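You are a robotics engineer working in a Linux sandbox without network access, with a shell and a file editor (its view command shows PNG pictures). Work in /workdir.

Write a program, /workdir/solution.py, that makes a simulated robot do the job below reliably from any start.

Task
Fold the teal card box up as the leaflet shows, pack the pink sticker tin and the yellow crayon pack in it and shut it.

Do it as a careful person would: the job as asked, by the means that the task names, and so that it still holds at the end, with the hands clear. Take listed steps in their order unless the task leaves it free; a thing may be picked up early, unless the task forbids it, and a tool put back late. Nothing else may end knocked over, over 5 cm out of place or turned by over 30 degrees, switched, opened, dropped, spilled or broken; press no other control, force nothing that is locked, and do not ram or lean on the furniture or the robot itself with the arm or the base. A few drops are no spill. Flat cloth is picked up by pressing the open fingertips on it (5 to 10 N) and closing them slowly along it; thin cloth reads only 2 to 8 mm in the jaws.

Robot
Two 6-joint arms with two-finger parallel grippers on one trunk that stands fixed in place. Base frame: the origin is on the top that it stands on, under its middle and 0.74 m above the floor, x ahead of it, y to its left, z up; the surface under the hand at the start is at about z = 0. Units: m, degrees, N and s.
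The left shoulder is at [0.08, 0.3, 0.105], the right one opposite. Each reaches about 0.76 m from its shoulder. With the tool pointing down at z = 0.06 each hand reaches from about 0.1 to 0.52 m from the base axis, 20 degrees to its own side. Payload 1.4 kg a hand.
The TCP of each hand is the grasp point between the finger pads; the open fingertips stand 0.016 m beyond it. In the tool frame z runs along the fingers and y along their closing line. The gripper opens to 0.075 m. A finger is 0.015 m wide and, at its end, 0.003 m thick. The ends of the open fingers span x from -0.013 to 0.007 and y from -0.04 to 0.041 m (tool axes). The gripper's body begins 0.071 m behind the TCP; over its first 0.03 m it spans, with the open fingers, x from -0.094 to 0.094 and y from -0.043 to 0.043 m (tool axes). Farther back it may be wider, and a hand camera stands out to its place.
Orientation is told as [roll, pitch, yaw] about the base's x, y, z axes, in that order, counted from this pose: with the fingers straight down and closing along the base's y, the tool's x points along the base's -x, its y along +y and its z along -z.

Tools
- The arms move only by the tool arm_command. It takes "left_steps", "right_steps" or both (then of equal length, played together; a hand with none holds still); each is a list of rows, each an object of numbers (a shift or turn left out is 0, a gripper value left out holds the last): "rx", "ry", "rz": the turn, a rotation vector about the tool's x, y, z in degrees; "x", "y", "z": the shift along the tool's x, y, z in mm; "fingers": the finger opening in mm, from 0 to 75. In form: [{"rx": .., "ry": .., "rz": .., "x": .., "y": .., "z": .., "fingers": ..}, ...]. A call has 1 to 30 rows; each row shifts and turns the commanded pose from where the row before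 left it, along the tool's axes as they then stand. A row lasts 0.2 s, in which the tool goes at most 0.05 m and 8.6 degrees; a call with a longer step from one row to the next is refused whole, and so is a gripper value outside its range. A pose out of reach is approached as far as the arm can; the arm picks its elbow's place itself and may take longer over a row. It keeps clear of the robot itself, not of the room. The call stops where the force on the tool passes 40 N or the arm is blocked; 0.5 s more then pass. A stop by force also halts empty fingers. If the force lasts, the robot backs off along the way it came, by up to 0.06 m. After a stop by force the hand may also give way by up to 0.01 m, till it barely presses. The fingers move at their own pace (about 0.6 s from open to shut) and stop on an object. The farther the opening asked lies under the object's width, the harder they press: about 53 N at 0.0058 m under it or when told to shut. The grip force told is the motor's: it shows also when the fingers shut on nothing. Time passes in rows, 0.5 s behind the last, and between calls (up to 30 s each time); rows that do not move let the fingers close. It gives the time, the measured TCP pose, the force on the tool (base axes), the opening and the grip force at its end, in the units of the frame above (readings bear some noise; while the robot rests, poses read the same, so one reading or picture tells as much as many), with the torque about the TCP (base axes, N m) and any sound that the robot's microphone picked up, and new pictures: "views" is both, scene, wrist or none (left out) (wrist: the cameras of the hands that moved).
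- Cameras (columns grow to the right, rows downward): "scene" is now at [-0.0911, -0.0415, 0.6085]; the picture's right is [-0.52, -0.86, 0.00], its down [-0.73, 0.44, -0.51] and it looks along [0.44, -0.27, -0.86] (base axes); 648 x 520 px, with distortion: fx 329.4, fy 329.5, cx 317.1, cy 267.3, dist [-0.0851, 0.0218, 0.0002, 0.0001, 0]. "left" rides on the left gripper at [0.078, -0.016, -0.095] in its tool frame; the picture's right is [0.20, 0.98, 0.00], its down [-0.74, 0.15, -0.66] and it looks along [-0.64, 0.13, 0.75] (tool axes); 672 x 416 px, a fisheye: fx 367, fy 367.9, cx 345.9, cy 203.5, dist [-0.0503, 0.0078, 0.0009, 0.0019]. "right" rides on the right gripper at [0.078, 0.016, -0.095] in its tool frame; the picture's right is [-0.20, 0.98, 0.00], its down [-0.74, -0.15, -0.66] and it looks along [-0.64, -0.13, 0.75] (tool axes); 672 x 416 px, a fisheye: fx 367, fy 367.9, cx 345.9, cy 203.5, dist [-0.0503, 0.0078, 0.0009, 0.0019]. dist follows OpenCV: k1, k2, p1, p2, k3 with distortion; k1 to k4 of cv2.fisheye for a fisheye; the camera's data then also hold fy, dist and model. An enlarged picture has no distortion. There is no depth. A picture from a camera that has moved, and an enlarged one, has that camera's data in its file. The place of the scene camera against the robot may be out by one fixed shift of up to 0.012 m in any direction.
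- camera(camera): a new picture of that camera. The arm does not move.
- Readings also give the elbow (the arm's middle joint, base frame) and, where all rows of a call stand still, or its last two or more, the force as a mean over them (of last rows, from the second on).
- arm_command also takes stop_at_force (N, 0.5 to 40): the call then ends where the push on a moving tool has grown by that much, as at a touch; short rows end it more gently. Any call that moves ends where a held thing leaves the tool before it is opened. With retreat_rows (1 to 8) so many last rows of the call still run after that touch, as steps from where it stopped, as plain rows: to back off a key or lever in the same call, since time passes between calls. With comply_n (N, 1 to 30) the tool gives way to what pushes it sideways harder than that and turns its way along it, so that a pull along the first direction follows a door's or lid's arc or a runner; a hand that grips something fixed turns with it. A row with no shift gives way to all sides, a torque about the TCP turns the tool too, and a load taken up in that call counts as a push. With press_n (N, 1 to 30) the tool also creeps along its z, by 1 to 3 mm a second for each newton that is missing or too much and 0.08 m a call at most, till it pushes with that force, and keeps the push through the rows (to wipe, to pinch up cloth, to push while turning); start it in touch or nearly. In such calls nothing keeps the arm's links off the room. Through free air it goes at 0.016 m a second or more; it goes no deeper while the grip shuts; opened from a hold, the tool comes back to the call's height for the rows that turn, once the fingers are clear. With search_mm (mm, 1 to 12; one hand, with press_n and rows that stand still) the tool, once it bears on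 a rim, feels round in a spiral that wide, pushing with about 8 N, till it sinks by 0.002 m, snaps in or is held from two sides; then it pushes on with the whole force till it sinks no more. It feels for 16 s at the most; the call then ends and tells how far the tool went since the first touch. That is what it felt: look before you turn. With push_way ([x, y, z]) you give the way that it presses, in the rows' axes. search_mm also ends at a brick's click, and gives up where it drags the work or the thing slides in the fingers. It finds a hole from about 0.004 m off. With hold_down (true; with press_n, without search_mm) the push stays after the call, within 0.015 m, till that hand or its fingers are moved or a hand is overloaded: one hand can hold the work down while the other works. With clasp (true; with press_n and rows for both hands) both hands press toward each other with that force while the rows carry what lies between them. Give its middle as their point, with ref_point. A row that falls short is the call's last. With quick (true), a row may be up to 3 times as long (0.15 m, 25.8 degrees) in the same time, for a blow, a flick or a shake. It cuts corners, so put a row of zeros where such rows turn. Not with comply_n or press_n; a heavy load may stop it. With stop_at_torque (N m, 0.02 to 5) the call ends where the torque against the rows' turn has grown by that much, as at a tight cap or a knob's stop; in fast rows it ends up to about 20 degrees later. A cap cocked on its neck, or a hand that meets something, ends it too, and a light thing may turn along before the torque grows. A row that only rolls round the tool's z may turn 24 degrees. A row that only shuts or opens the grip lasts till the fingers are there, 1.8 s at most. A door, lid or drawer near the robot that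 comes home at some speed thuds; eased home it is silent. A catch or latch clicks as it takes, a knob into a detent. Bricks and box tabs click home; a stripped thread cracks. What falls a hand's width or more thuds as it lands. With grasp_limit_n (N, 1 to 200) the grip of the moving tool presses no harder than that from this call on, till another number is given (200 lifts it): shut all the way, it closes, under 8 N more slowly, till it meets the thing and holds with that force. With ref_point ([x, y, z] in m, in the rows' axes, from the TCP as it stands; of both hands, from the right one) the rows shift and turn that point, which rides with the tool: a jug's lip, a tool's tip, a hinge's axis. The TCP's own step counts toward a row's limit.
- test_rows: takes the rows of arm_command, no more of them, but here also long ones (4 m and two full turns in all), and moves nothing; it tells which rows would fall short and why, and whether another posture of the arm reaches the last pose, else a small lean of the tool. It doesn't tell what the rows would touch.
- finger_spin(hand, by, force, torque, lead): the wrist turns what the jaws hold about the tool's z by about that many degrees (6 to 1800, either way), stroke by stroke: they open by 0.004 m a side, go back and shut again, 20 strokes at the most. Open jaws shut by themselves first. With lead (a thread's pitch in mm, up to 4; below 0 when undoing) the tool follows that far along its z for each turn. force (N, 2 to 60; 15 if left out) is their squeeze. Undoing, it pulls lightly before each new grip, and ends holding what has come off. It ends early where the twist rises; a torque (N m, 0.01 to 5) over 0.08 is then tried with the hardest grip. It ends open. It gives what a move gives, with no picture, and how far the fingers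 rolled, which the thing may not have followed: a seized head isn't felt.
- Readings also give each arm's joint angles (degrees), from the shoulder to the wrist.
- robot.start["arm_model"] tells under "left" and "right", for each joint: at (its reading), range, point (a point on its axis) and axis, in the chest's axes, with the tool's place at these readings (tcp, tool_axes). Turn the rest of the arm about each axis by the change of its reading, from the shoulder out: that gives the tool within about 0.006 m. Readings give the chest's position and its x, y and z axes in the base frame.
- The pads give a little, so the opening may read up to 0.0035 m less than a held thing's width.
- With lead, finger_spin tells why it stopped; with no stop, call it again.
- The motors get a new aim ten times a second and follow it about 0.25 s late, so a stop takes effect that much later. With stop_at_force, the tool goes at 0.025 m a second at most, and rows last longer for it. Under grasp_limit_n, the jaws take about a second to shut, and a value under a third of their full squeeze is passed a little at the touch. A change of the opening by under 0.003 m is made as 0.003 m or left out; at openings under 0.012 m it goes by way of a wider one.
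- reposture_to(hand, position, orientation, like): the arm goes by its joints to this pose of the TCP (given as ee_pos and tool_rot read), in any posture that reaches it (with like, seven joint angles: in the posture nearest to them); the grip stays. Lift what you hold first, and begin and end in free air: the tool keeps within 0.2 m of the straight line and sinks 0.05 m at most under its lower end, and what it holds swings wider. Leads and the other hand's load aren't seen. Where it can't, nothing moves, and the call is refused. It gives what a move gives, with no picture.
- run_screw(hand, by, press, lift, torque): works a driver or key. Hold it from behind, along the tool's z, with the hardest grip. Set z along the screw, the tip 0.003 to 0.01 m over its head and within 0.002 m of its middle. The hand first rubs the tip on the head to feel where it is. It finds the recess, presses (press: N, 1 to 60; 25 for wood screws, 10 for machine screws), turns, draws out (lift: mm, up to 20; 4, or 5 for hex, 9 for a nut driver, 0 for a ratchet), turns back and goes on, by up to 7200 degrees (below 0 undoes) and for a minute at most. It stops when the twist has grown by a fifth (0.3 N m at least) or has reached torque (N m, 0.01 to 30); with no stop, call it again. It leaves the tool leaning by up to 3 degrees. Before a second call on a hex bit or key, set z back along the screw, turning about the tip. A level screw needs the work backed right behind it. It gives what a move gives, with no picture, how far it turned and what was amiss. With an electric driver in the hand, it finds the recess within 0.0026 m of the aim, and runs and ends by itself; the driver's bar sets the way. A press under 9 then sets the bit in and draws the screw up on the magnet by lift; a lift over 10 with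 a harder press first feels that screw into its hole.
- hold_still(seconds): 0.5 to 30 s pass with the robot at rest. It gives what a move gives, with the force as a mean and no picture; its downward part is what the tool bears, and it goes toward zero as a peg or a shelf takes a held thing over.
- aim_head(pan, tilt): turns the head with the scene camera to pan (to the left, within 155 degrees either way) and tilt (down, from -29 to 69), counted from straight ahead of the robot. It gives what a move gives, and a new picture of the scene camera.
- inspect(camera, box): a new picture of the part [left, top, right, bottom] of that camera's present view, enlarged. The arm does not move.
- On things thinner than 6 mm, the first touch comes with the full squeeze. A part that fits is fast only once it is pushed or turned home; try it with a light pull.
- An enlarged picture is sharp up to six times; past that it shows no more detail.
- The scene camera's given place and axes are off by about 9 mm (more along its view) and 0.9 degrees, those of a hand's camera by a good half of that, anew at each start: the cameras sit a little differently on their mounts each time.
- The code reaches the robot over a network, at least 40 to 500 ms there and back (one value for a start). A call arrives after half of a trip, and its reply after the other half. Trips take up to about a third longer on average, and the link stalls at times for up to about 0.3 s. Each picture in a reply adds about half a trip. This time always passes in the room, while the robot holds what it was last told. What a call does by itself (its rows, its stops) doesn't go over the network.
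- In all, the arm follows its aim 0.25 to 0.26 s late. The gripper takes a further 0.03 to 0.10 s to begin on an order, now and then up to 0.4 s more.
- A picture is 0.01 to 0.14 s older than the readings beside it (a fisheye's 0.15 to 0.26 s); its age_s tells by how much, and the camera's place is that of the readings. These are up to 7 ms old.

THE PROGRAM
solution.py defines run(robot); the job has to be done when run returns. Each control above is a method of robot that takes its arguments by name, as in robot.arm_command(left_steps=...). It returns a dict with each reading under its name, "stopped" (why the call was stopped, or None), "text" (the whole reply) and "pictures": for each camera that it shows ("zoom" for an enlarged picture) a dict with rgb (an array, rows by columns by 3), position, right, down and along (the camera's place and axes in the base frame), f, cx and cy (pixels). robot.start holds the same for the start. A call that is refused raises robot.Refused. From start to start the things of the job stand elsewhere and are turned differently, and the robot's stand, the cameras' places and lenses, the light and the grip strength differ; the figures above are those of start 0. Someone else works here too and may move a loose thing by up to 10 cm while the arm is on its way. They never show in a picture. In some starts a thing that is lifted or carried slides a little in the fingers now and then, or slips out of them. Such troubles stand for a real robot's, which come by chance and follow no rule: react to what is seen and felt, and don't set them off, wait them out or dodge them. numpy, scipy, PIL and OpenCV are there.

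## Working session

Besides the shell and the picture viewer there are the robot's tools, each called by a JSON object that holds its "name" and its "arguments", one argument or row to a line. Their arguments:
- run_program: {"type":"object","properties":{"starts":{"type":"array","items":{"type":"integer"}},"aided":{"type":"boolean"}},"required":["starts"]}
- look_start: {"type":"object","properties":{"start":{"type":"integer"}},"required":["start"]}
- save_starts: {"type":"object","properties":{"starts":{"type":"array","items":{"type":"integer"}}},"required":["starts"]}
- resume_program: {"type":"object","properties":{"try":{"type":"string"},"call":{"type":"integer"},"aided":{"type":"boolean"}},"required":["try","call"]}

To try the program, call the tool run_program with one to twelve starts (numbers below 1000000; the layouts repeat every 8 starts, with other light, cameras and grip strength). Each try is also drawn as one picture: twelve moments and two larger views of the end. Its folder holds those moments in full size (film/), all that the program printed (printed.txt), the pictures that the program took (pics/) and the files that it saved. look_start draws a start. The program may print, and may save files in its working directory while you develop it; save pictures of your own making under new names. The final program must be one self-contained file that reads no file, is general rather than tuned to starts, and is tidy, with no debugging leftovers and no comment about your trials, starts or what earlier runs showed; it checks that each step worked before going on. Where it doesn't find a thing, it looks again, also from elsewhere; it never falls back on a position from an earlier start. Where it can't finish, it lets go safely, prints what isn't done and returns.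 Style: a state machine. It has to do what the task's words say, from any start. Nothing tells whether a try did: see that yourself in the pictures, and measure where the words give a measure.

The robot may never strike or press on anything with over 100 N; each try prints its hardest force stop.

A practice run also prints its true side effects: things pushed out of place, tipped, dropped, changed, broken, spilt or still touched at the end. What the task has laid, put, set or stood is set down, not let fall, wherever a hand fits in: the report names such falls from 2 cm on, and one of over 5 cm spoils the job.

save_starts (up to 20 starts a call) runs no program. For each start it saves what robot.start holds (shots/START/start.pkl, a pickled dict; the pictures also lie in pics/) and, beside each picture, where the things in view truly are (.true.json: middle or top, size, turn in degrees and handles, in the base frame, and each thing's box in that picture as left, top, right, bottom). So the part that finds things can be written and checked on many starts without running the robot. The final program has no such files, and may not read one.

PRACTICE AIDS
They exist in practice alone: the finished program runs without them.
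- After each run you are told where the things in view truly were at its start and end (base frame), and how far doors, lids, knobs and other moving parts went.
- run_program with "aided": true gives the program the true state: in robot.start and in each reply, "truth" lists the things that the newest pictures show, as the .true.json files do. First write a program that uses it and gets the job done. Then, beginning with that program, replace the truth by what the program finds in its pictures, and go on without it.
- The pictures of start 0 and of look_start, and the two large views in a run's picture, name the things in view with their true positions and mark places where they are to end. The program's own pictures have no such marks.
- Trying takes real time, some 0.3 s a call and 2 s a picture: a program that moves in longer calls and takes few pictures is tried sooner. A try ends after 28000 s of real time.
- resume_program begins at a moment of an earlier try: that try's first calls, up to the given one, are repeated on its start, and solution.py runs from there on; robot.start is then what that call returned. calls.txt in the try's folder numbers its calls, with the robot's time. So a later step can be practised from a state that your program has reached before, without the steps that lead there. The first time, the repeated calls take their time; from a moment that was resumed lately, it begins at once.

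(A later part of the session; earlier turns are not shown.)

```bash
cd /workdir; sed -n 67,160p runs/086_start45/out.txt | grep -v "error\|hold l\|over 115\|over 135\|STOPPED" | cut -c1-150 | tail -62; cat > /tmp/st.py <<'EOF'
import re,glob
# LiftEdge statistics
import collections
R=collections.defaultdict(list)
for f in sorted(glob.glob('/workdir/runs/086_*/out.txt')+glob.glob('/workdir/runs/079_*/out.txt')):
    L=open(f).read().split('\n'); cur={}
    for i,l in enumerate(L):
        m=re.match(r'-- LiftEdge (.*?) (-?[\d.]+) (left|right) \((.*?)\)',l)
        if m:
            name=m[1]; ab=''.join(w[0] for w in name.split())
            gap=None;res=None
            for k in L[i+1:i+12]:
                if 'pinch' in k: gap=float(re.search(r'gap ([\d.]+)',k)[1]); ty=float(re.search(r'tip \[\s*\S+\s+(\S+)',k)[1])
                if 'look' in k:
                    r=re.search(r'\| .*?\b'+ab+r'=(-?\d+)',k); res=int(r[1]) if r else None; break
            R[name].append((f.split('/')[-2][-2:],m[3][0],m[4].split(', ')[2],m[4].split(', ')[3],gap,res))
for n,v in R.items():
    print(n,len(v)); print('  '+' '.join('%s%s%s/%s:%s>%s'%(a,h,'+' if fl=='1' else '-',ro,g and int(g),r) for a,h,fl,ro,g,r in v))
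EOF
python3 /tmp/st.py
```

```text
   closer 160 0.72 114 0.98
   register right 160 0.72 [ 1.5 -5.7 -3.7]
   landed r tip [15.2 44.4 11.4] lag [ 0.2  1.5 -0.9] F [-0.   0.8  1.4] gap 35.7 box 224 -13 38 0 
   hooked r tip [14.5 39.3 12.2] lag [-0.5  6.8 -6.3] F [ 0.4  2.9 -0.7] gap 35.7 box 224 -13 38 0 
   over 95 r tip [ 14.9 -16.   61.3] lag [-0.1  1.6 -2. ] F [ 0.8  1.  -1.2] gap 35.7 box 224 -13 38 0 
   over 180 r tip [ 14.2 -56.5  20. ] lag [-0.8  2.8 -0.8] F [-0.6  0.2  0.3] gap 35.7 box 225 -13 38 0 
   press r tip [ 13.8 -55.8   6.5] lag [-1.3  3.5 -0.1] F [-0.   5.4 24.9] gap 35.7 box 225 -13 38 0 
   look 364 0.99 at [225. -13.  38.] err [7.7 1.4 0.5]  |  | STATE 224 7m
-- LiftEdge left side 17.8 left (-30, 0, -1, 45) call 224
   pinch l tip [-27.1  28.7  -0.2] lag [ 2.9 -1.   0.1] F [-2.4  2.9 22.5] gap 65.5 box 222 -15 38 0 
   roll l tip [-28.7  15.   24. ] lag [ 1.3  6.3 -0.4] F [0.5 0.1 6.8] gap 56.3 box 221 -15 38 0 
HITCH fold_sides left arm: row 1 (row 1: the arm can't take that pose from this posture; short by 0.0 m and 3.0 degrees)
   look 364 0.99 at [225. -10.  39.] err [8.4 1.3 0.6]  |  | STATE 239 7m
-- FoldOver left side 12.7 right (15, -30, -12, 1) [ 50. -60.] call 239
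   landed r tip [15.1 42.3 12.7] lag [ 0.1 -0.1  0. ] F [-0.4  0.2 -0.3] gap 35.7 box 225 -10 39 0 
   hooked r tip [15.2 37.7 13.7] lag [ 0.2  5.5 -5.3] F [-0.1  2.3 -0.5] gap 35.7 box 225 -10 39 0 
   over 95 r tip [ 15.2 -18.2  61.5] lag [ 0.2 -0.4 -2.1] F [-1.7  1.8 -1.3] gap 35.7 box 225 -10 39 0 
   over 180 r tip [ 15.6 -58.4  20.9] lag [ 0.6 -0.4 -0.3] F [-0.1 -0.9  0.5] gap 35.7 box 225 -10 39 0 
   press r tip [ 15.1 -57.3   3.9] lag [ 0.1  0.7 -0. ] F [-1.   5.5 24.6] gap 35.7 box 225 -10 39 0 
   look 366 0.99 at [226. -10.  39.] err [7.6 1.2 0.3]  |  | STATE 262 8m
-- LiftEdge left side 17.7 left (-30, 0, -1, 45) call 262
   pinch l tip [-27.6  29.2  -0.8] lag [ 2.4 -0.5  0.1] F [-1.6  1.6 20.8] gap 63.8 box 223 -12 39 0 
   roll l tip [-29.5  16.3  23.9] lag [0.5 7.4 0.7] F [-2.4  1.2  6.4] gap 56.0 box 222 -12 39 0 
HITCH fold_sides left arm: row 1 (row 1: the arm can't take that pose from this posture; short by 0.0 m and 3.0 degrees)
   look 364 0.99 at [226.  -7.  40.] err [8.1 1.7 0.6]  |  | STATE 277 8m
-- FoldOver left side 8.3 right (15, -30, -12, 1) [ 50. -60.] call 277
   landed r tip [14.1 41.4 12.3] lag [-0.9 -0.3  0.2] F [ 1.6 -0.5 -0.3] gap 35.7 box 226 -7 40 0 
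   hooked r tip [14.2 36.5 14.5] lag [-0.8  5.  -3.9] F [ 0.2  3.9 -0.8] gap 36.0 box 226 -7 40 0 
   over 95 r tip [ 14.4 -19.5  63. ] lag [-0.6 -1.1  0.1] F [0.  0.8 0.4] gap 35.7 box 226 -7 40 0 
   over 180 r tip [ 14.  -58.4  20.2] lag [-1.  -0.  -0.3] F [1.2 0.4 1.6] gap 35.7 box 226 -7 40 0 
   press r tip [ 13.8 -57.6   4.2] lag [-1.2  0.8 -0. ] F [ 0.   6.  23.4] gap 35.7 box 226 -7 40 0 
   look 362 0.98 at [226.  -7.  40.] err [8.4 1.6 0.6]  |  | STATE 299 9m
-- FoldOver left side 8.3 right (-15, -30, 0, 1) [ 50. -60.] call 299
   landed r tip [-16.3  41.2  12.8] lag [-1.3 -0.5  0.3] F [-0.1  0.6  1.1] gap 35.7 box 226 -7 40 0 
   hooked r tip [-16.4  37.2  13.8] lag [-1.4  5.6 -5. ] F [-0.8  3.1 -0.9] gap 36.0 box 226 -7 40 0 
   over 95 r tip [-17.2 -17.9  62. ] lag [-2.2  0.3 -1.2] F [-1.3  1.7 -1.3] gap 35.7 box 226 -7 40 0 
   over 180 r tip [-16.3 -57.9  21.3] lag [-1.3  0.6  0.4] F [ 0.3 -0.8  0.9] gap 35.7 box 226 -6 40 0 
   press r tip [-16.7 -57.4   6.1] lag [-1.8  1.2  0. ] F [ 1.9  5.4 23.4] gap 35.7 box 226 -6 40 0 
   look 367 0.98 at [227.  -6.  41.] err [7.6 1.  0.3]  |  | STATE 322 10m
-- LiftEdge left side 17.2 left (-30, 0, -1, 45) call 322
   pinch l tip [-27.8  28.8  -0.4] lag [ 2.2 -0.9  0.1] F [-2.5  1.9 22.2] gap 63.5 box 224 -8 40 0 
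   roll l tip [-29.8  16.2  23.7] lag [0.2 7.2 0.2] F [ 0.9 -0.1  6.8] gap 55.7 box 224 -8 41 0 
HITCH fold_sides left arm: row 1 (row 1: the arm can't take that pose from this posture; short by 0.0 m and 3.0 degrees)
   look 364 0.99 at [226.  -3.  42.] err [8.3 0.9 0.4]  |  | STATE 337 10m
-- FoldOver left side 9.3 right (0, -30, 0, 1) [ 50. -60.] call 337
   landed r tip [-0.1 40.9  9.6] lag [-0.1  0.8 -0.5] F [ 0.9 -0.2  0.8] gap 35.7 box 226 -3 42 0 
   hooked r tip [-0.5 36.5 11.5] lag [-0.5  6.6 -5.1] F [0.3 4.8 0.2] gap 36.0 box 226 -3 42 0 
   over 95 r tip [-2.3 22.8 38.8] lag [ -2.3  42.6 -21.9] F [ 0.1 12.1 -7.2] gap 36.8 box 232 4 43 2 ls=27 lbe=-11
   over 180 r tip [ -5.1 -48.1  18. ] lag [-5.1 18.  -0.5] F [1.3 6.5 8.6] gap 36.0 box 248 17 40 0 ls=106
   press r tip [ -6.7 -43.8   3. ] lag [-6.7 22.3 -1.1] F [ 2.3  9.5 24.9] gap 36.0 box 248 17 40 0 ls=79
   look 376 0.99 at [245.  18.  38.] err [8.4 1.2 0.6]  | ls=55 | STATE 360 11m
LEAFLET MOVED [12.  3. -1.]
-- FoldOver left side 13.8 right (15, -30, -12, 1) [ 50. -60.] call 360
   landed r tip [14.3 15.1 46. ] lag [-0.7 -1.3  0.8] F [-0.1 -0.4  1.1] gap 35.7 box 245 18 39 0 
   hooked r tip [14.2  9.5 53.8] lag [-0.8  1.1 -1.6] F [-0.5  1.7 -1.2] gap 35.7 box 245 18 39 0 ls=63
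   over 95 r tip [ 13.7 -15.2  58.7] lag [-1.3  3.6 -2.8] F [-1.6  3.3  0. ] gap 35.7 box 246 18 38 0 ls=94
   over 180 r tip [ 12.1 -52.   24.7] lag [-2.9 10.8  5.7] F [ 0.7  7.3 24.8] gap 35.7 box 246 18 38 0 lfe=-42 ls=152 lbe=-42
   press r tip [ 12.8 -55.7  21.1] lag [-2.2  7.1 -0.3] F [ 0.   5.8 25.1] gap 35.7 box 246 18 38 0 lfe=-79 ls=162 lbe=-79
   look 471 0.98 at [246.  18.  39.] err [7.8 1.4 0.3]  | ls=91 lfe=-42 lbe=-42 | STATE 382 12m
-- TurnEar right back ear 16.7 left ((0, -1), (0, -1)) [ -50. -110.] call 382
   hold r tip [ -50.9 -109.4    3. ] lag [-1.   0.6 -0. ] F [-0.5 -2.3 15.9] gap 0.0 box 246 18 38 0 
   turned l tip [52.3 71.7 39.6] lag [-0.4  1.1  0.6] F [0.6 0.8 3.2] gap 2.0 box 246 18 38 0 rbe=100 rs=87
right side 50
  24r-/45:65>6 24r-/45:63>11 24r-/45:63>None 25l+/45:64>9 25l+/45:63>24 26l+/45:63>6 26l+/45:64>11 26l+/45:62>20 27l+/45:64>11 27l+/45:60>26 28l+/45:63>5 28l+/45:63>11 28l+/45:62>16 29r-/45:64>5 29r-/45:63>12 30r-/45:64>7 30r-/45:63>14 32r-/45:65>11 32r-/45:64>22 33l+/45:66>12 33l+/45:62>28 34l+/45:63>8 34l+/45:64>20 39r-/45:64>7 39r+/45:63>14 40r-/45:62>10 40r-/45:62>27 41l+/45:61>9 41l+/45:61>28 42l+/45:64>8 42l+/45:63>14 43l+/45:64>7 43l+/45:63>13 44l+/45:65>10 44l+/45:62>25 45r-/45:64>11 45r-/45:62>28 46r-/45:63>7 46r-/45:64>23 47r-/45:64>7 47r-/45:64>14 49l+/45:64>7 49l+/45:64>12 50l+/45:64>12 50l+/45:62>28 51l+/45:65>6 51l+/45:63>12 51l+/45:63>14 55r-/45:64>10 55r-/45:63>22
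left side 76
  24r+/45:65>5 24l+/33:64>None 24r+/45:65>11 24r+/45:64>21 25l-/45:64>6 25l-/45:64>12 25l-/45:64>19 26l-/45:65>6 26l-/45:64>11 26l-/45:62>20 27l-/45:66>6 27l-/45:67>10 27l-/45:64>18 28l-/45:65>5 28l-/45:64>9 28l-/45:64>None 28l-/45:63>None 28l-/45:65>None 29l-/45:65>4 29l-/45:65>7 29l-/45:64>15 30r+/45:66>5 30l-/45:65>9 30l-/45:63>None 30r+/45:63>16 32r+/45:65>9 32l-/33:65>None 32r+/45:65>22 33l-/45:64>7 33l-/33:66>15 34l-/45:65>8 34l-/45:65>16 39r-/45:65>8 39r-/45:64>12 40r+/45:65>8 40l+/33:62>12 40r+/45:64>23 41l-/45:65>6 41l-/45:65>13 42l-/45:64>6 42l-/45:64>12 42l-/45:62>26 43l-/45:66>8 43l-/45:65>17 44l-/45:65>8 44l-/45:65>12 45l-/45:65>8 45r+/33:63>None 45l-/45:62>None 45l-/45:62>None 45l-/45:65>None 45l-/45:63>None 45l-/45:63>None 46l-/45:65>7 46l-/45:None>None 46l-/45:65>9 46l-/45:65>None 47r-/45:64>9 47r-/45:64>15 49l-/45:66>6 49l-/45:64>None 49l-/45:63>None 49l-/45:64>None 49l-/45:64>None 49l-/45:64>None 50l-/45:66>9 50l-/45:65>None 50l-/33:65>None 50l-/45:63>None 50l-/45:65>None 51l-/45:64>3 51l-/45:64>8 51l-/45:64>12 51l-/45:63>None 55r-/45:64>10 55r-/45:61>15
inner wall 40
  24r+/33:60>8 24r+/33:58>13 24r+/33:57>18 25r-/45:58>15 26r-/45:58>14 26r-/45:56>28 27r-/45:58>15 27l-/33:58>20 28r-/45:58>15 29r-/45:59>13 29r-/45:None>None 29r-/45:60>25 30l-/45:59>14 30l-/45:59>28 32l-/45:61>15 32l-/45:58>27 33r-/45:58>15 34r-/45:57>18 39r-/45:49>None 39r+/45:61>13 39r-/45:38>11 40r+/33:59>8 40r+/33:59>13 40r+/33:58>18 41r-/45:59>16 41l+/33:54>21 42r-/45:57>19 43r-/45:58>16 44r-/45:57>19 45r-/45:63>13 45r-/45:58>27 46l-/45:59>17 47r+/45:60>12 49r-/45:59>12 49r-/45:56>27 50r-/45:59>16 51r-/45:59>11 51r-/45:57>24 55r+/45:59>5 55r-/45:58>22
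right lid wing 35
  24l+/45:64>None 24l+/45:64>12 24l+/45:63>21 28l+/45:64>11 28l+/45:64>22 29l+/45:65>None 29l+/45:65>12 29l+/45:64>20 30l+/45:66>12 30l+/45:64>22 32l+/45:67>14 34l+/45:64>16 39r+/45:65>12 39r+/45:64>23 40l+/45:64>17 41l+/45:65>12 41l+/45:63>26 42l+/45:64>13 42l+/45:64>25 43l+/45:66>15 44l+/45:63>8 44l+/45:61>22 45l+/45:65>13 45l+/45:64>25 46l+/45:64>None 46l+/45:65>18 47r+/45:64>8 47r-/45:63>20 49l+/45:65>9 49l+/45:65>18 50l+/45:65>16 51l+/45:64>7 51l+/45:63>14 51l+/33:62>16 55r+/45:64>17
left lid wing 37
  28l-/45:65>9 28l-/45:64>19 29l+/33:64>7 29l-/33:64>12 29l-/33:63>15 30l+/33:65>7 30l+/33:64>None 30l+/33:65>15 32l-/45:64>18 34l-/45:65>13 34l-/45:62>24 39r-/33:63>11 39r-/33:63>17 40l+/33:64>10 40l-/33:64>17 41l-/45:65>16 42l-/45:64>10 42l-/45:64>22 43r+/45:66>11 43r+/45:64>23 44l-/45:65>12 44l-/45:64>25 45l+/33:65>10 45l-/33:63>None 45l+/33:64>18 46l+/33:64>8 46l+/33:64>12 46l-/33:64>15 47r-/33:64>10 47r-/33:63>17 49l-/45:66>12 49l-/45:64>21 50l-/45:66>14 51r+/45:65>8 51r+/45:63>18 55r-/33:65>12 55r-/33:63>24
lid flap 34
  28r+/45:65>8 28r+/45:65>18 28r+/45:62>26 29l+/45:66>12 29l+/45:64>21 30l+/45:65>8 30l+/45:64>20 32l-/45:64>13 32l-/45:65>23 34l-/33:65>13 34l-/33:63>24 39r+/45:65>12 39r+/45:63>22 40l+/45:66>16 41r+/45:64>8 41r+/45:66>19 42l-/33:64>12 42l-/33:64>24 43l+/45:64>12 43l+/45:64>23 44r+/45:66>14 44r+/45:64>24 45l+/45:64>9 45l+/45:65>21 46l+/45:65>15 47r+/45:65>12 47r+/45:64>23 49r+/45:64>9 49l-/33:64>13 49r+/45:63>21 50l-/33:65>16 51l+/45:65>None 51l+/45:64>14 55r+/45:67>18
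```

```bash
cd /workdir; wc -l src/*.py; cat src/f_job.py
```

```text
   386 src/a_geom.py
   160 src/b_rig.py
   570 src/c_sight.py
   228 src/d_plan.py
   647 src/e_strokes.py
   525 src/f_job.py
  2516 total


# ---------------------------------------------------------------- the job

SURE, LIKELY = 0.85, 0.7
MOST_TRIES, MOST_HITCHES = 10, 40
BOX_ROOM = 18.0
GRIP_PLACES = dict(zip(LID_PARTS, ((-5, -18, -30), (5, 18, 30), (-30, 0, 30))))
POSTS = np.array([[0, 0, 42], *([x, y, 48] for x, y, _ in FOOT.values())])


class Bench:
    """The two arms at work on the box, with what is known of it and of the things around it."""

    def __init__(self, rig):
        self.rig, self.eyes = rig, Eyes(rig)
        self.box, self.leaflet, self.table, self.items, self.packed = None, None, None, {}, {}
        self.working, self.hoped, self.wary, self.loose = None, None, [], CREASES
        self.moves, self.tries = 0, collections.Counter()

    @property
    def around(self):
        blocks = [(self.leaflet @ SHEET @ shift(0, 40, 150), np.array([213.0, 43, 152])),
                  (self.leaflet @ shift(0, 50, 125), np.array([213.0, 50, 125])),
                  (self.table @ shift(TABLE[0] + 100), np.array([100.0, 2000, 2000])),
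                  (self.table @ shift(0, TABLE[1] + 100), np.array([2000.0, 100, 2000]))]
        return Room(blocks + [(place @ shift(z=ITEMS[name][2] / 2), ITEMS[name] / 2) for name, place in self.items.items()],
                    self.rig.offsets, barred=self.rig.barred)

    def room(self):
        return self.around.including(self.box.blocks())

    def survey(self):
        """Find the blank, the leaflet and the table, which stands in a corner of the room, before an arm moves."""
        views = [self.eyes.scene(pan) for pan in (None, 70, -40, 0)]
        for view in views:
            fit = find_blank(view)
            if fit.share > 0.75 and fit.count > 120:
                error = inverse(view.pose) @ fit.pose
                break
        else:
            raise Hitch("the blank is not in view")
        for view in views:
            view.pose = view.pose @ error
        self.box, self.leaflet = fit.box, next((place for view in views if (place := find_leaflet(view, fit.box)) is not None), None)
        if self.leaflet is None:
            raise Hitch("the leaflet is not in view")
        self.table = find_table(views, self.box, self.leaflet)
        for name, view in itertools.product(ITEMS, views):
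            if (seen := find_item(view, name, self.table)) and seen[1] < 2 * CLEARLY:
                self.items[name] = seen[0]

    def parking(self, arm, sights, coming=()):
        """A folded posture near the arm's present one that leaves the head its view of the sights, and the other arm its room."""
        options, eye, room = parkings(arm.hand), self.eyes.whole.pose[:3, 3], self.room()
        aside = np.linalg.norm(cross(balls(arm.hand, options, WIDE)[:, :, None] - eye, unit(sights - eye)), axis=-1)
        hidden = (aside < BALL_RADII[:, None] + 8).any(1).mean(1)
        covers = room.covers(arm.hand, options, WIDE)
        clear = [room.including(self.wary).clearance(arm.hand, options, WIDE), 4 * arms_apart(covers, arm.other().cover(room)),
                 *(arms_apart(covers, cover) for cover in coming)]
        return options[(150 * hidden + 0.1 * np.abs(options - arm.joints())[:, :3].max(1) + 0.3 * np.maximum(20 - PARKINGS[:, 0], 0)
                        - 2 * np.minimum(np.min(clear, 0), 35)).argmin()]

    def make_way(self, arm, poses):
        """Turn the other arm away if it is near where this one is going."""
        other, room = arm.other(), self.room()
        covers = room.covers(arm.hand, joints_for(arm.hand, poses), WIDE)
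        if arms_apart(covers, other.cover(room)).min() < 20:
            other.travel(self.parking(other, 1000 * UP[None], covers), room)

    def park(self, *arms, sights=None):
        """Take the arms out of the head's view of the box, above all of its raised parts."""
        if sights is None:
            wanted = np.isin(RIM_PANEL, [NAMES.index(name) for name in raised(self.box)])
            points = on_panels(panel_frames(self.box), RIM_PANEL, np.c_[RIM_POINT, 0 * RIM_PANEL])
            sights = np.vstack([points[::12], points[wanted][::4]])
        self.eyes.forget()
        for arm in arms or sorted(self.rig.arms.values(), key=lambda arm: arm is self.working):
            arm.travel(self.parking(arm, sights), self.room(), wary=self.wary)

    def lookouts(self, arm, spots, count, room_needed):
        """Joint angles, unlike each other, from which the hand's camera looks at one of these spots."""
        poses = np.array([shift(*spot) @ spin("z", turn) @ spin("x", lean) @ spin("y", tilt) @ shift(-100, 0, 125) @ DOWN
                          for spot in spots for turn in range(0, 360, 20) for lean in (-18, 0, 18) for tilt in (-10, 12, 30)])
        joints, room = joints_for(arm.hand, poses), self.room().including([], arm.other().cover(self.around))
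        joints = joints[(room.joint_room(arm.hand, joints) > 5) & (np.abs(joints[:, 0]) < 112)]
        clear = room.clearance(arm.hand, joints, WIDE) if len(joints) else np.zeros(0)
        joints, chosen = joints[clear > room_needed], []
        while len(chosen) < min(count, len(joints)):
            away = [np.linalg.norm((joints - taken) * [1, 1, 1, 1, 1, 0.4], axis=-1) for taken in chosen]
            chosen.append(joints[np.min(away, 0).argmax() if away else np.linalg.norm(joints - np.median(joints, 0), axis=-1).argmin()])
        return chosen

    def calibrate(self):
        """Show the flat blank to all three cameras, and so find their mounts' errors and those of the arms' readings."""
        self.park()
        self.eyes.scene(0)
        rough, view = self.box.place, self.eyes.close_up(self.corners())
        fit, shots = max((Fit(view, seed, 30, (1.0, 12)) for seed in places_near(view, self.box)), key=Fit.merit), []
        if fit.share < 0.75:
            raise Hitch("the blank is not where it was seen")
        self.box, head_pose, put_right = fit.box, fit.pose, HOME
        for hand, arm in self.rig.arms.items():
            views = []
            for joints in self.lookouts(arm, carry(self.box.place, [(0, v, 0) for v in (-60, 50, 160)]), 5, 40):
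                arm.travel(joints, self.room(), WIDE)
                views.append(self.eyes.wrist(arm))
                fit = max((Fit(views[-1], self.box.changed(shift(dx, dy) @ put_right @ self.box.place), camera=(2.5, 20), reaches=FAR)
                           for dx in (-25, 0, 25) for dy in (-25, 0, 25)), key=Fit.merit)
                if fit.share < 0.85: P("shot", hand, joints, fit.count, round(fit.share, 2))
                if fit.count > 60 and fit.share > 0.75:
                    shots.append((hand, arm.joints() - arm.offsets, self.box.place @ inverse(fit.box.place) @ fit.pose))
                    put_right = self.eyes.solve(shots)
            if sum(shot[0] == hand for shot in shots) < 3:
                raise Hitch(f"the {hand} hand's camera does not see the blank")
            self.eyes.set_mount(hand, views)
            self.park(arm)
        put_right = self.eyes.solve(shots)
        self.eyes.head_error = self.eyes.head_error @ inverse(view.pose) @ put_right @ head_pose
        self.box = self.box.changed(put_right @ self.box.place)
        self.leaflet, self.table = (self.box.place @ inverse(rough) @ place for place in (self.leaflet, self.table))
        leaflet = find_leaflet(self.eyes.scene(), self.box)
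        self.eyes.leaflet = self.leaflet = self.leaflet if leaflet is None else leaflet
        if Rim(self.eyes.close_up(self.corners()), self.box).share(within=4)[1] < LIKELY:
            raise Hitch("the blank has been moved meanwhile")

    def views_of(self, spot, count):
        """Pictures by the hands' cameras, the nearer hand's first, of a spot that the head can't see well."""
        for arm in sorted(self.rig.arms.values(), key=lambda arm: np.linalg.norm(spot - FOOT[arm.hand])):
            for joints in self.lookouts(arm, [spot], count, 20):
                arm.travel(joints, self.room(), WIDE)
                yield self.eyes.wrist(arm)
            self.park(arm)

    def locate(self, name):
        """Find where a thing lies now: with the head, then from close by wherever it was glimpsed or last seen, then all over."""
        def spots():
            yield from (place[:3, 3] for place in glimpses[:1] + known)
            yield from carry(self.table, [(u, v, 0) for u in (-190, 30) for v in range(-500, 501, 250)])

        def shown_by(view):
            seen = find_item(view, name, self.table)
            P("   locate", name, seen and (unplanar(seen[0]), round(seen[1], 1)), TRUTH[name]["centre"], TRUTH[name]["yaw"])
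            if seen:
                glimpses.insert(0, seen[0])
            return seen and seen[1] < CLEARLY

        glimpses, known = [], [self.items[name]] if name in self.items else []
        found = shown_by(self.eyes.scene())
        for spot in () if found else spots():
            if min(np.linalg.norm(spot - foot) for foot in FOOT.values()) < 750 and (found := any(map(shown_by, self.views_of(spot, 2)))):
                break
        self.park()
        if not found:
            raise Hitch(f"the {name} is not in view")
        self.items[name] = glimpses[0]
        return glimpses[0]

    def locate_items(self):
        for name in ITEMS:
            if name not in self.packed:
                self.locate(name)

    def corners(self, box=None):
        return np.vstack(list((box or self.box).corners().values()))

    def register(self, arm, needed=True):
        """Check the box by the hand's camera, which shows more than the head's."""
        seen = self.eyes.register(arm, self.box, self.loose, needed)
        if any(abs(seen.folds[name] - self.box.folds[name]) > 12 for name in CREASES):
            self.box, self.hoped = seen, None
            raise Hitch("a panel stands otherwise than it seemed")

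    def sighting(self, guesses, moved):
        """The best fit to the head's view that one of these guesses leads to."""
        self.box = guesses[0]
        with contextlib.suppress(NoWay):
            self.park()
        view = self.eyes.close_up(np.vstack([self.corners(guess) for guess in guesses]))
        place = max((Fit(view, guess, 15) for guess in guesses), key=Fit.merit).box.place
        LOOKS.append((self.rig.calls, guesses, moved, self.loose, place))
        return max((follow(view, guess.changed(place), moved, self.loose, 15) for guess in guesses[:1 + bool(moved)]), key=Fit.merit)

    def look(self):
        """Find the box's place and folds anew, whether the last stroke has worked or not; search if it is not as guessed."""
        def wider_views():
            yield self.eyes.scene()
            if fit.share < LIKELY:
                yield from self.views_of(guesses[0].place[:3, 3], 2)

        guesses = [self.box] if self.hoped is None else [self.hoped, self.box]
        moved = [name for name in CREASES if guesses[0].folds[name] != self.box.folds[name]]
        shapes = [{name: guess.folds[name] for name in moved} for guess in guesses] + LID_SWING * (self.loose != CREASES)
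        try:
            fit = self.sighting(guesses, moved)
            for view in wider_views() if fit.share < SURE else ():
                P("   unsure", fit.count, round(fit.share, 2))
                fit = max(fit, self.sighting([seek_box(view, guesses[0] if fit.share < LIKELY else fit.box, shapes)], moved), key=Fit.merit)
                if fit.share >= SURE:
                    break
        finally:
            self.box = guesses[-1]
        compare(fit.box, "look %d %.2f" % (fit.count, fit.share))
        if fit.share < LIKELY:
            raise Hitch("the box is not made out")
        self.box, self.hoped, self.wary = fit.box, None, []

    def perform(self, stroke, hoped):
        """Do a stroke where the box lies, then look at the result; hoped: the box as it should be then."""
        score, hand, way, holds = stroke.best(self.box.place, self.around, WORKABLE)
        settings = stroke.settings[way or 0]
        P("--", type(stroke).__name__, getattr(stroke, "name", ""), round(score, 1), hand, settings if "array" not in repr(settings) else "", *[carry(inverse(self.box.place) @ hold, [0, 0, TIP])[:2] for hold in holds or ()], "call", self.rig.calls)
        if hand is None:
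            raise Hitch("no hand can reach")
        arm = self.rig.arms[hand]
        self.make_way(arm, stroke.key_poses(self.box.place)[way])
        self.working, self.hoped = arm, hoped
        swing = LID_SWING if hoped.folds["lid"] != self.box.folds["lid"] else [{}]
        self.wary = [block for folds in swing for block in self.box.changed(hoped.place, folds).blocks()]
        stroke.do(self, arm, settings, holds)
        if holds:
            stroke.holds[-1].leave(arm.other())
        self.look()

    def let_go(self):
        """Set down what is carried, ease the hands off, open them and draw them back, the helping one last."""
        arms = sorted((arm for arm in self.rig.arms.values() if arm.engaged or arm.loaded), key=lambda arm: arm is not self.working)
        for arm in arms:
            for _ in range(4):
                if arm.loaded and arm.gap() > 30 and arm.pose()[2, 3] > 20:
                    with contextlib.suppress(Hitch):
                        arm.stay(20, press_n=3)
            with contextlib.suppress(Hitch):
                arm.move([arm.pose()])
            with contextlib.suppress(Hitch):
                arm.stay(3, None if arm.gap() < 1 else min(arm.gap() + 25, WIDE), grasp_limit_n=200)
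            arm.loaded = False
        for arm in arms:
            with contextlib.suppress(Hitch):
                arm.back_off(np.clip(125 - arm.pose()[2, 3], 45, 80))
        for arm in arms * 2:
            if arm.pose()[2, 3] < 110:
                with contextlib.suppress(Hitch):
                    arm.rise(125 - arm.pose()[2, 3])

    def room_for_box(self, places):
        """At each of these places, the card's least distances from each thing around it, the robot's posts and the table's edges."""
        def distances(points):
            posts = np.linalg.norm(points[:, None, :2] - POSTS[:, :2], axis=-1) - POSTS[:, 2] + 100 * (points[:, 2:] < 10)
            return np.r_[around.distances(points).min(0), posts.min(0), on_table(self.table, points).min() + 40]

        card = np.vstack([np.linspace(a, b, int(np.linalg.norm(b - a) / 30) + 2)[1:]
                          for corners in self.box.changed(HOME).corners().values() for a, b in zip(corners, np.roll(corners, 1, 0))])
        card, around = card[np.unique(np.round(card / 15), axis=0, return_index=True)[1]], self.around
        return np.array([distances(carry(place, card)) for place in places])

    def is_free(self, places):
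        """Whether the box has its room on the way through these places, or at least what it has at the way's ends."""
        room = self.room_for_box(places)
        return (room >= np.minimum(BOX_ROOM, room[[0, -1]].min(0) - 1)).all()

    def better_place(self, strokes):
        """A stroke that moves the box to where the hands can do these strokes better, or None."""
        def score(place, least):
            result = np.inf
            for stroke in strokes:
                result = min(result, stroke.best(place, self.around, least)[0])
                if result <= least:
                    break
            return result

        start = self.box.place
        best, move = score(start, WORKABLE), None
        if best >= GOOD_ENOUGH - 5 * self.moves:
            return None
        walls = [wall for wall in SIDES if 65 < self.box.folds[wall] < 110]
        x, y, yaw = unplanar(start)
        grid = np.array(list(itertools.product(range(150, 431, 20), range(-360, 361, 30), yaw + np.arange(-90, 91, 10) if walls else [yaw])))
        grid += CHANCE.uniform(-1, 1, 3) * [10, 15, 5 * bool(walls)]
        goals = [(2 + effort(u - x, v - y, turn - yaw) + 0.02 * max(math.hypot(u - 260, v) - 120, 0), planar(u, v, turn))
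                 for u, v, turn in grid if abs(v - y) < 320]
        goals = [(cost + 0.5 * max(BOX_ROOM - room, 0), goal)
                 for (cost, goal), room in zip(goals, self.room_for_box([goal for _, goal in goals]).min(1)) if room > 3]
        for cost, goal in sorted(goals, key=lambda goal: goal[0]):
            if best + cost > 17:
                break
            value = min(score(goal, best + cost), 17.0)
            if value > best + cost and self.is_free(glide(start, goal, 12)):
                stroke = Carry(self.box, goal, walls) if walls else Drag(self.box, goal)
                if stroke.best(start, self.around, 0.0)[1]:
                    best, move = value - cost, stroke
        P("MOVE", move and unplanar(move.goal), round(best, 1))
        return move or (self.better_place(strokes[-1:]) if len(strokes) > 1 else None)

    def better_spot(self, name, aside, zone):
        """A stroke that slides a thing to where a hand can take it, that far aside from the middle and out of the zone; or None."""
        def drawback(way):
            poses = np.array([shift(*way + height * UP) @ lying @ grip for height in (20, 70) for _, grip in grips_across()[:6]])
            clear = max(rooms[hand].clearance(hand, joints_for(hand, poses), WIDE, True).reshape(2, -1).min(0).max() for hand in HANDS)
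            return (0.05 * max(aside - abs(lying[1, 3] + way[1]), 0) + min(2 * max(22 - clear, 0), 30) + 0.005 * np.linalg.norm(way)
                    + 3 * max(32 - zone.distance(outline + way).min(), 0))

        lying, room = self.items[name], self.room()
        room = Room([block for block in room.blocks if np.abs(block[0] - lying)[:2, 3].max() > 1], self.rig.offsets)
        obstacles, rooms = room.including(self.box.blocks(flat_too=True)), {hand: room.including([], idle_cover(room, hand)) for hand in HANDS}
        outline = carry(lying, ITEMS[name] * [(u, v, 0) for u in np.linspace(-0.5, 0.5, 5) for v in (-0.5, 0, 0.5)])
        need, now = np.minimum(obstacles.distances(outline).min(0) - 2, 12), drawback(np.zeros(3))
        ways = [np.array([dx, dy, 0.0]) for dx in range(-240, 301, 30) for dy in range(-300, 301, 30)] if now > 2 else []
        ways = [way for way in ways if on_table(self.table, outline + way).min() > 25 and obstacles.distance(outline + way).min() > 30
                and (obstacles.distances(outline + np.linspace(0 * way, way, 16)[:, None]).min((0, 1)) >= need).all()]
        for cost, index in sorted((drawback(way), index) for index, way in enumerate(ways))[:60]:
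            stroke = Slide(self.box, name, lying, ways[index])
            if cost < now - 1.5 and stroke.best(self.box.place, self.around, 0.0)[1]:
                P("SLIDE", name, unplanar(lying), ways[index], round(now, 1), round(cost, 1))
                return stroke
        return None

    def rearrange(self, name, aside=0, zone=Room([], None)):
        """Slide a thing to a better spot if it needs one, or lies in the zone; tells whether it did."""
        stroke = self.better_spot(name, aside, zone) if self.tries[Slide, name] < MOST_TRIES else None
        if stroke:
            stroke.vary(self.tries[Slide, name] // 2)
            self.tries[Slide, name] += 1
            self.perform(stroke, self.box)
        return bool(stroke)

    def clear_way(self, stroke):
        """Slide a thing out of the box's way to a place where the stroke can be done; tells whether it did."""
        items, self.items = self.items, {}
        move = self.better_place([stroke])
        self.items = items
        if move is None:
            return False
        self.locate_items()
        zone = Room([block for place in glide(self.box.place, move.goal, 5) for block in self.box.changed(place).blocks(flat_too=True)], None)
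        return any(self.rearrange(name, zone=zone) for name in sorted(items, key=lambda name: zone.distance(items[name][:3, 3])))

    def work(self, stroke, folds, then=()):
        """Do the stroke, which is to leave these folds; but move the box instead if it, or those after it, need that."""
        key = type(stroke), stroke.name
        stroke.vary(self.tries[key])
        move = self.better_place([*then, stroke]) if self.moves < 4 else None
        if not move and not stroke.best(self.box.place, self.around, -2.0)[1] and self.clear_way(stroke):
            return
        self.moves = self.moves + 1 if move else 0
        if move:
            move.vary(self.moves - 1)
            self.perform(move, self.box.changed(move.goal))
        elif self.tries[key] < MOST_TRIES:
            self.tries[key] += 1
            self.perform(stroke, self.box.changed(folds=folds))
            self.rig.barred.clear()
        else:
            raise Stuck(f"the {stroke.name} has withstood {MOST_TRIES} tries")


def effort(dx, dy, turn):
    return math.hypot(dx, dy) * 0.02 + abs(turn) * 0.04


class Job(Bench):
    """The state machine: each state does one stroke, looks at the result, and names the next state."""

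    def __init__(self, rig):
        super().__init__(rig)
        self.steps = [self.get_ready, self.make_room, self.fold_sides, self.turn_ears, self.raise_front_wall, self.roll_inner_wall,
                      self.crease_lid_parts, self.raise_back_wall, self.pack, self.shut]

    def run(self, state):
        step, hitches = state, 0
        while state:
            step = state if state in self.steps else step
            try:
                state = state(step) if state == self.recover else state()
            except Exception as trouble:
                print(f"{state.__name__}: {trouble}")
                P("HITCH", state.__name__, trouble if isinstance(trouble, (Hitch, Stuck)) else traceback.format_exc())
                state, hitches = self.recover, hitches + 1
                if isinstance(trouble, Stuck) or hitches > MOST_HITCHES:
                    return self.give_up(step)
        print("The box is folded, packed and shut.")

    def recover(self, step):
        self.let_go()
        if step != self.get_ready:
            self.look()
        return step

    def give_up(self, step):
        self.let_go()
        print("Not done:", ", ".join(state.__name__.replace("_", " ") for state in self.steps[self.steps.index(step):]))

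    def get_ready(self):
        self.survey()
        self.calibrate()
        return self.make_room

    def make_room(self):
        self.locate_items()
        return self.make_room if any(self.rearrange(name, 360) for name in reversed(ITEMS)) else self.fold_sides

    def first_short(self, names, angle, stroke, slack):
        """The first of these creases that is short of the angle; one that the stroke has worked twice has some slack."""
        return next((name for name in names if self.box.folds[name] < angle - slack * (self.tries[stroke, name] > 1)), None)

    def leaning(self, names, angle, stroke):
        """The first of these walls that leans too far out for the stroke; it is stood up about once for each try of that."""
        return next((name for name in names if self.box.folds[name] < angle and self.tries[Straighten, name] < 2 + self.tries[stroke]), None)

    def edge_is_up(self, name):
        """Whether a pad can hook under the panel's edge; a low edge will do when lifting it again has not helped."""
        return self.box.edge_height(name) > (8 if self.tries[LiftEdge, name] > 2 + self.tries[FoldOver, name] else 12.5)

    def lay_over(self, name, places, shape, force, spots, folds, touched=()):
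        """Lift a flat panel's edge, or fold over a panel whose edge is up."""
        if self.edge_is_up(name):
            self.work(FoldOver(self.box, name, places, shape, force, spots, touched), folds)
        else:
            lifted = {name: max(self.box.folds[name] + 5, 15)}
            self.work(LiftEdge(self.box, name, places), lifted,
                      [FoldOver(self.box.changed(folds=lifted), name, places, shape, force, spots, touched)])

    def fold_sides(self):
        name = self.first_short(SIDES, 81, FoldOver, 3)
        if name is None:
            return self.turn_ears
        way = 1 if name == SIDES[0] else -1
        spots = [(-way * u, v, cost) for u in (0, 50) for v, cost in ((-170, 10), (-110, 6), (-60, 0), (60, 0), (110, 6), (170, 10))]
        ears = family(name)[1:]
        self.lay_over(name, (-30, -15, 0, 15, 30), {name: [168]}, 24, spots, {name: 86} | dict.fromkeys(ears, -35), ears)
        return self.fold_sides

    def turn_ears(self):
        name = self.first_short(EARS[:2], 83, TurnEar, 8) or self.first_short(EARS[2:], 76, TurnEar, 4)
        if name is None:
            return self.raise_front_wall
        lifted = self.edge_is_up("inner wall")
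        if name in EARS[2:] and not lifted:
            self.work(LiftEdge(self.box, "inner wall", (-40, -20, 0, 20, 40)), {"inner wall": 15})
            return self.turn_ears
        spots = [(u, v, cost) for u in (-50, 0, 50)
                 for v, cost in ((-170, 3), (-110, 1), (-40, 0), (40, 0), (110, 1), (170, 3), (240, 4))[int(lifted):]]
        pinch, rest = (20, 84) if name in EARS[2:] else (4, 89)
        self.work(TurnEar(self.box, name, pinch, spots), {name: rest})
        return self.turn_ears

    def raise_front_wall(self):
        if self.box.folds["front wall"] > 30:
            return self.roll_inner_wall
        spots = [(u, v, cost) for u in (-45, -20, 0, 20, 45) for v, cost in ((20, 0), (40, 0), (55, 1))]
        self.lay_over("inner wall", (-20, 0, 20), dict(zip(FRONT, ([35, 88], [10, 9], [22, 21]))), 0, spots, dict(zip(FRONT, (43, 1, 12))))
        return self.raise_front_wall

    def roll_inner_wall(self):
        if self.box.folds["front wall"] > 84 and sum(self.box.folds[name] for name in FRONT) > 255:
            locked = FRONT + SIDES + EARS[2:]
            self.box, self.loose = self.box.changed(folds=dict.fromkeys(locked, 90)), [name for name in CREASES if name not in locked]
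            return self.crease_lid_parts
        if name := self.leaning(SIDES, 86, (RollInnerWall, "inner wall")):
            self.work(Straighten(self.box, name, (-30, 0, 30), 94), {name: 89})
        else:
            self.work(RollInnerWall(self.box), dict.fromkeys(FRONT + SIDES + EARS[2:], 90))
        return self.roll_inner_wall

    def crease_lid_parts(self):
        name = self.first_short(LID_PARTS[:2], 84, FoldOver, 3) or self.first_short(LID_PARTS[2:], 45, FoldOver, 5)
        if name is None:
            return self.raise_back_wall
        way = {"right lid wing": 1, "left lid wing": -1, "lid flap": 0}[name]
        if way:
            spots = [(-way * u, v, cost) for u in (0, 35, 60) for v, cost in ((180, 1), (220, 0), (260, 0))]
        else:
            spots = [(u, v, abs(u) * 0.02 + cost) for u in (-45, 0, 45) for v, cost in ((175, 1), (190, 0), (205, 1))]
        far, force = (168, 10) if way else (114, 0)
        self.lay_over(name, GRIP_PLACES[name], {name: [far]}, force, spots, {name: sprung(far)})
        return self.crease_lid_parts

    def raise_back_wall(self):
        if self.box.folds["back wall"] > 30:
            return self.pack
        if sum(self.box.folds[name] for name in HINGES) < 30:
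            self.work(LiftLid(self.box), {"back wall": 19, "lid": 22})
        else:
            self.work(PushLid(self.box), {"back wall": 35, "lid": 19})
        return self.raise_back_wall

    def pack(self):
        name = next((name for name in ITEMS if name not in self.packed), None)
        if name is None:
            return self.shut
        inside = inverse(self.box.place) @ self.locate(name)
        corners = carry(inside, ITEMS[name] * [(u, v, 0) for u in (-0.5, 0.5) for v in (-0.5, 0.5)])
        if (np.abs(corners[:, :2]) < [92, 82]).all():
            self.packed[name] = inside
            del self.items[name]
        elif not self.rearrange(name):
            self.work(Pack(self.box, name, self.items[name], self.free_places(name)), {})
        return self.pack

    def free_places(self, name):
        """Places on the box's floor for a thing, with their costs: beside the other one, failing that on top of it."""
        places = [(0, shift(x, 3, CARD) @ spin("z", 90)) for x in (-37, 37)] + [(3, shift(0, y, CARD)) for y in (-31, 37)]
        for other, place in self.packed.items():
            taken = Room([(place, ITEMS[other] * [0.5, 0.5, 1])], None)
            rim = (ITEMS[name] + [6, 18, 0]) * [(u, v, 0) for u in np.linspace(-0.5, 0.5, 9) for v in np.linspace(-0.5, 0.5, 5)]
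            places = ([(cost, goal) for cost, goal in places if taken.distance(carry(goal, rim)).min() > 0]
                      or [(0, shift(z=CARD + ITEMS[other][2]) @ place)])
        return places

    def shut(self):
        wall, lid = (self.box.folds[name] for name in HINGES)
        if wall > 84 and wall + lid > 177:
            return None
        if wall > 80 and lid > 71:
            self.work(PressLid(self.box, min(3 * self.tries[PressLid, "lid"], 9)), {"back wall": 89, "lid": 91, "lid flap": 88})
        elif name := self.leaning(LID_PARTS[:2], 84, (TuckFlap, "lid")):
            self.work(Straighten(self.box, name, GRIP_PLACES[name], 104), {name: 89})
        else:
            self.work(TuckFlap(self.box, min(3 * self.tries[TuckFlap, "lid"], 6)), {"back wall": 88, "lid": 90, "lid flap": 88})
        return self.shut


def run(robot):
    job = Job(Rig(robot))
    job.run(job.get_ready)
```

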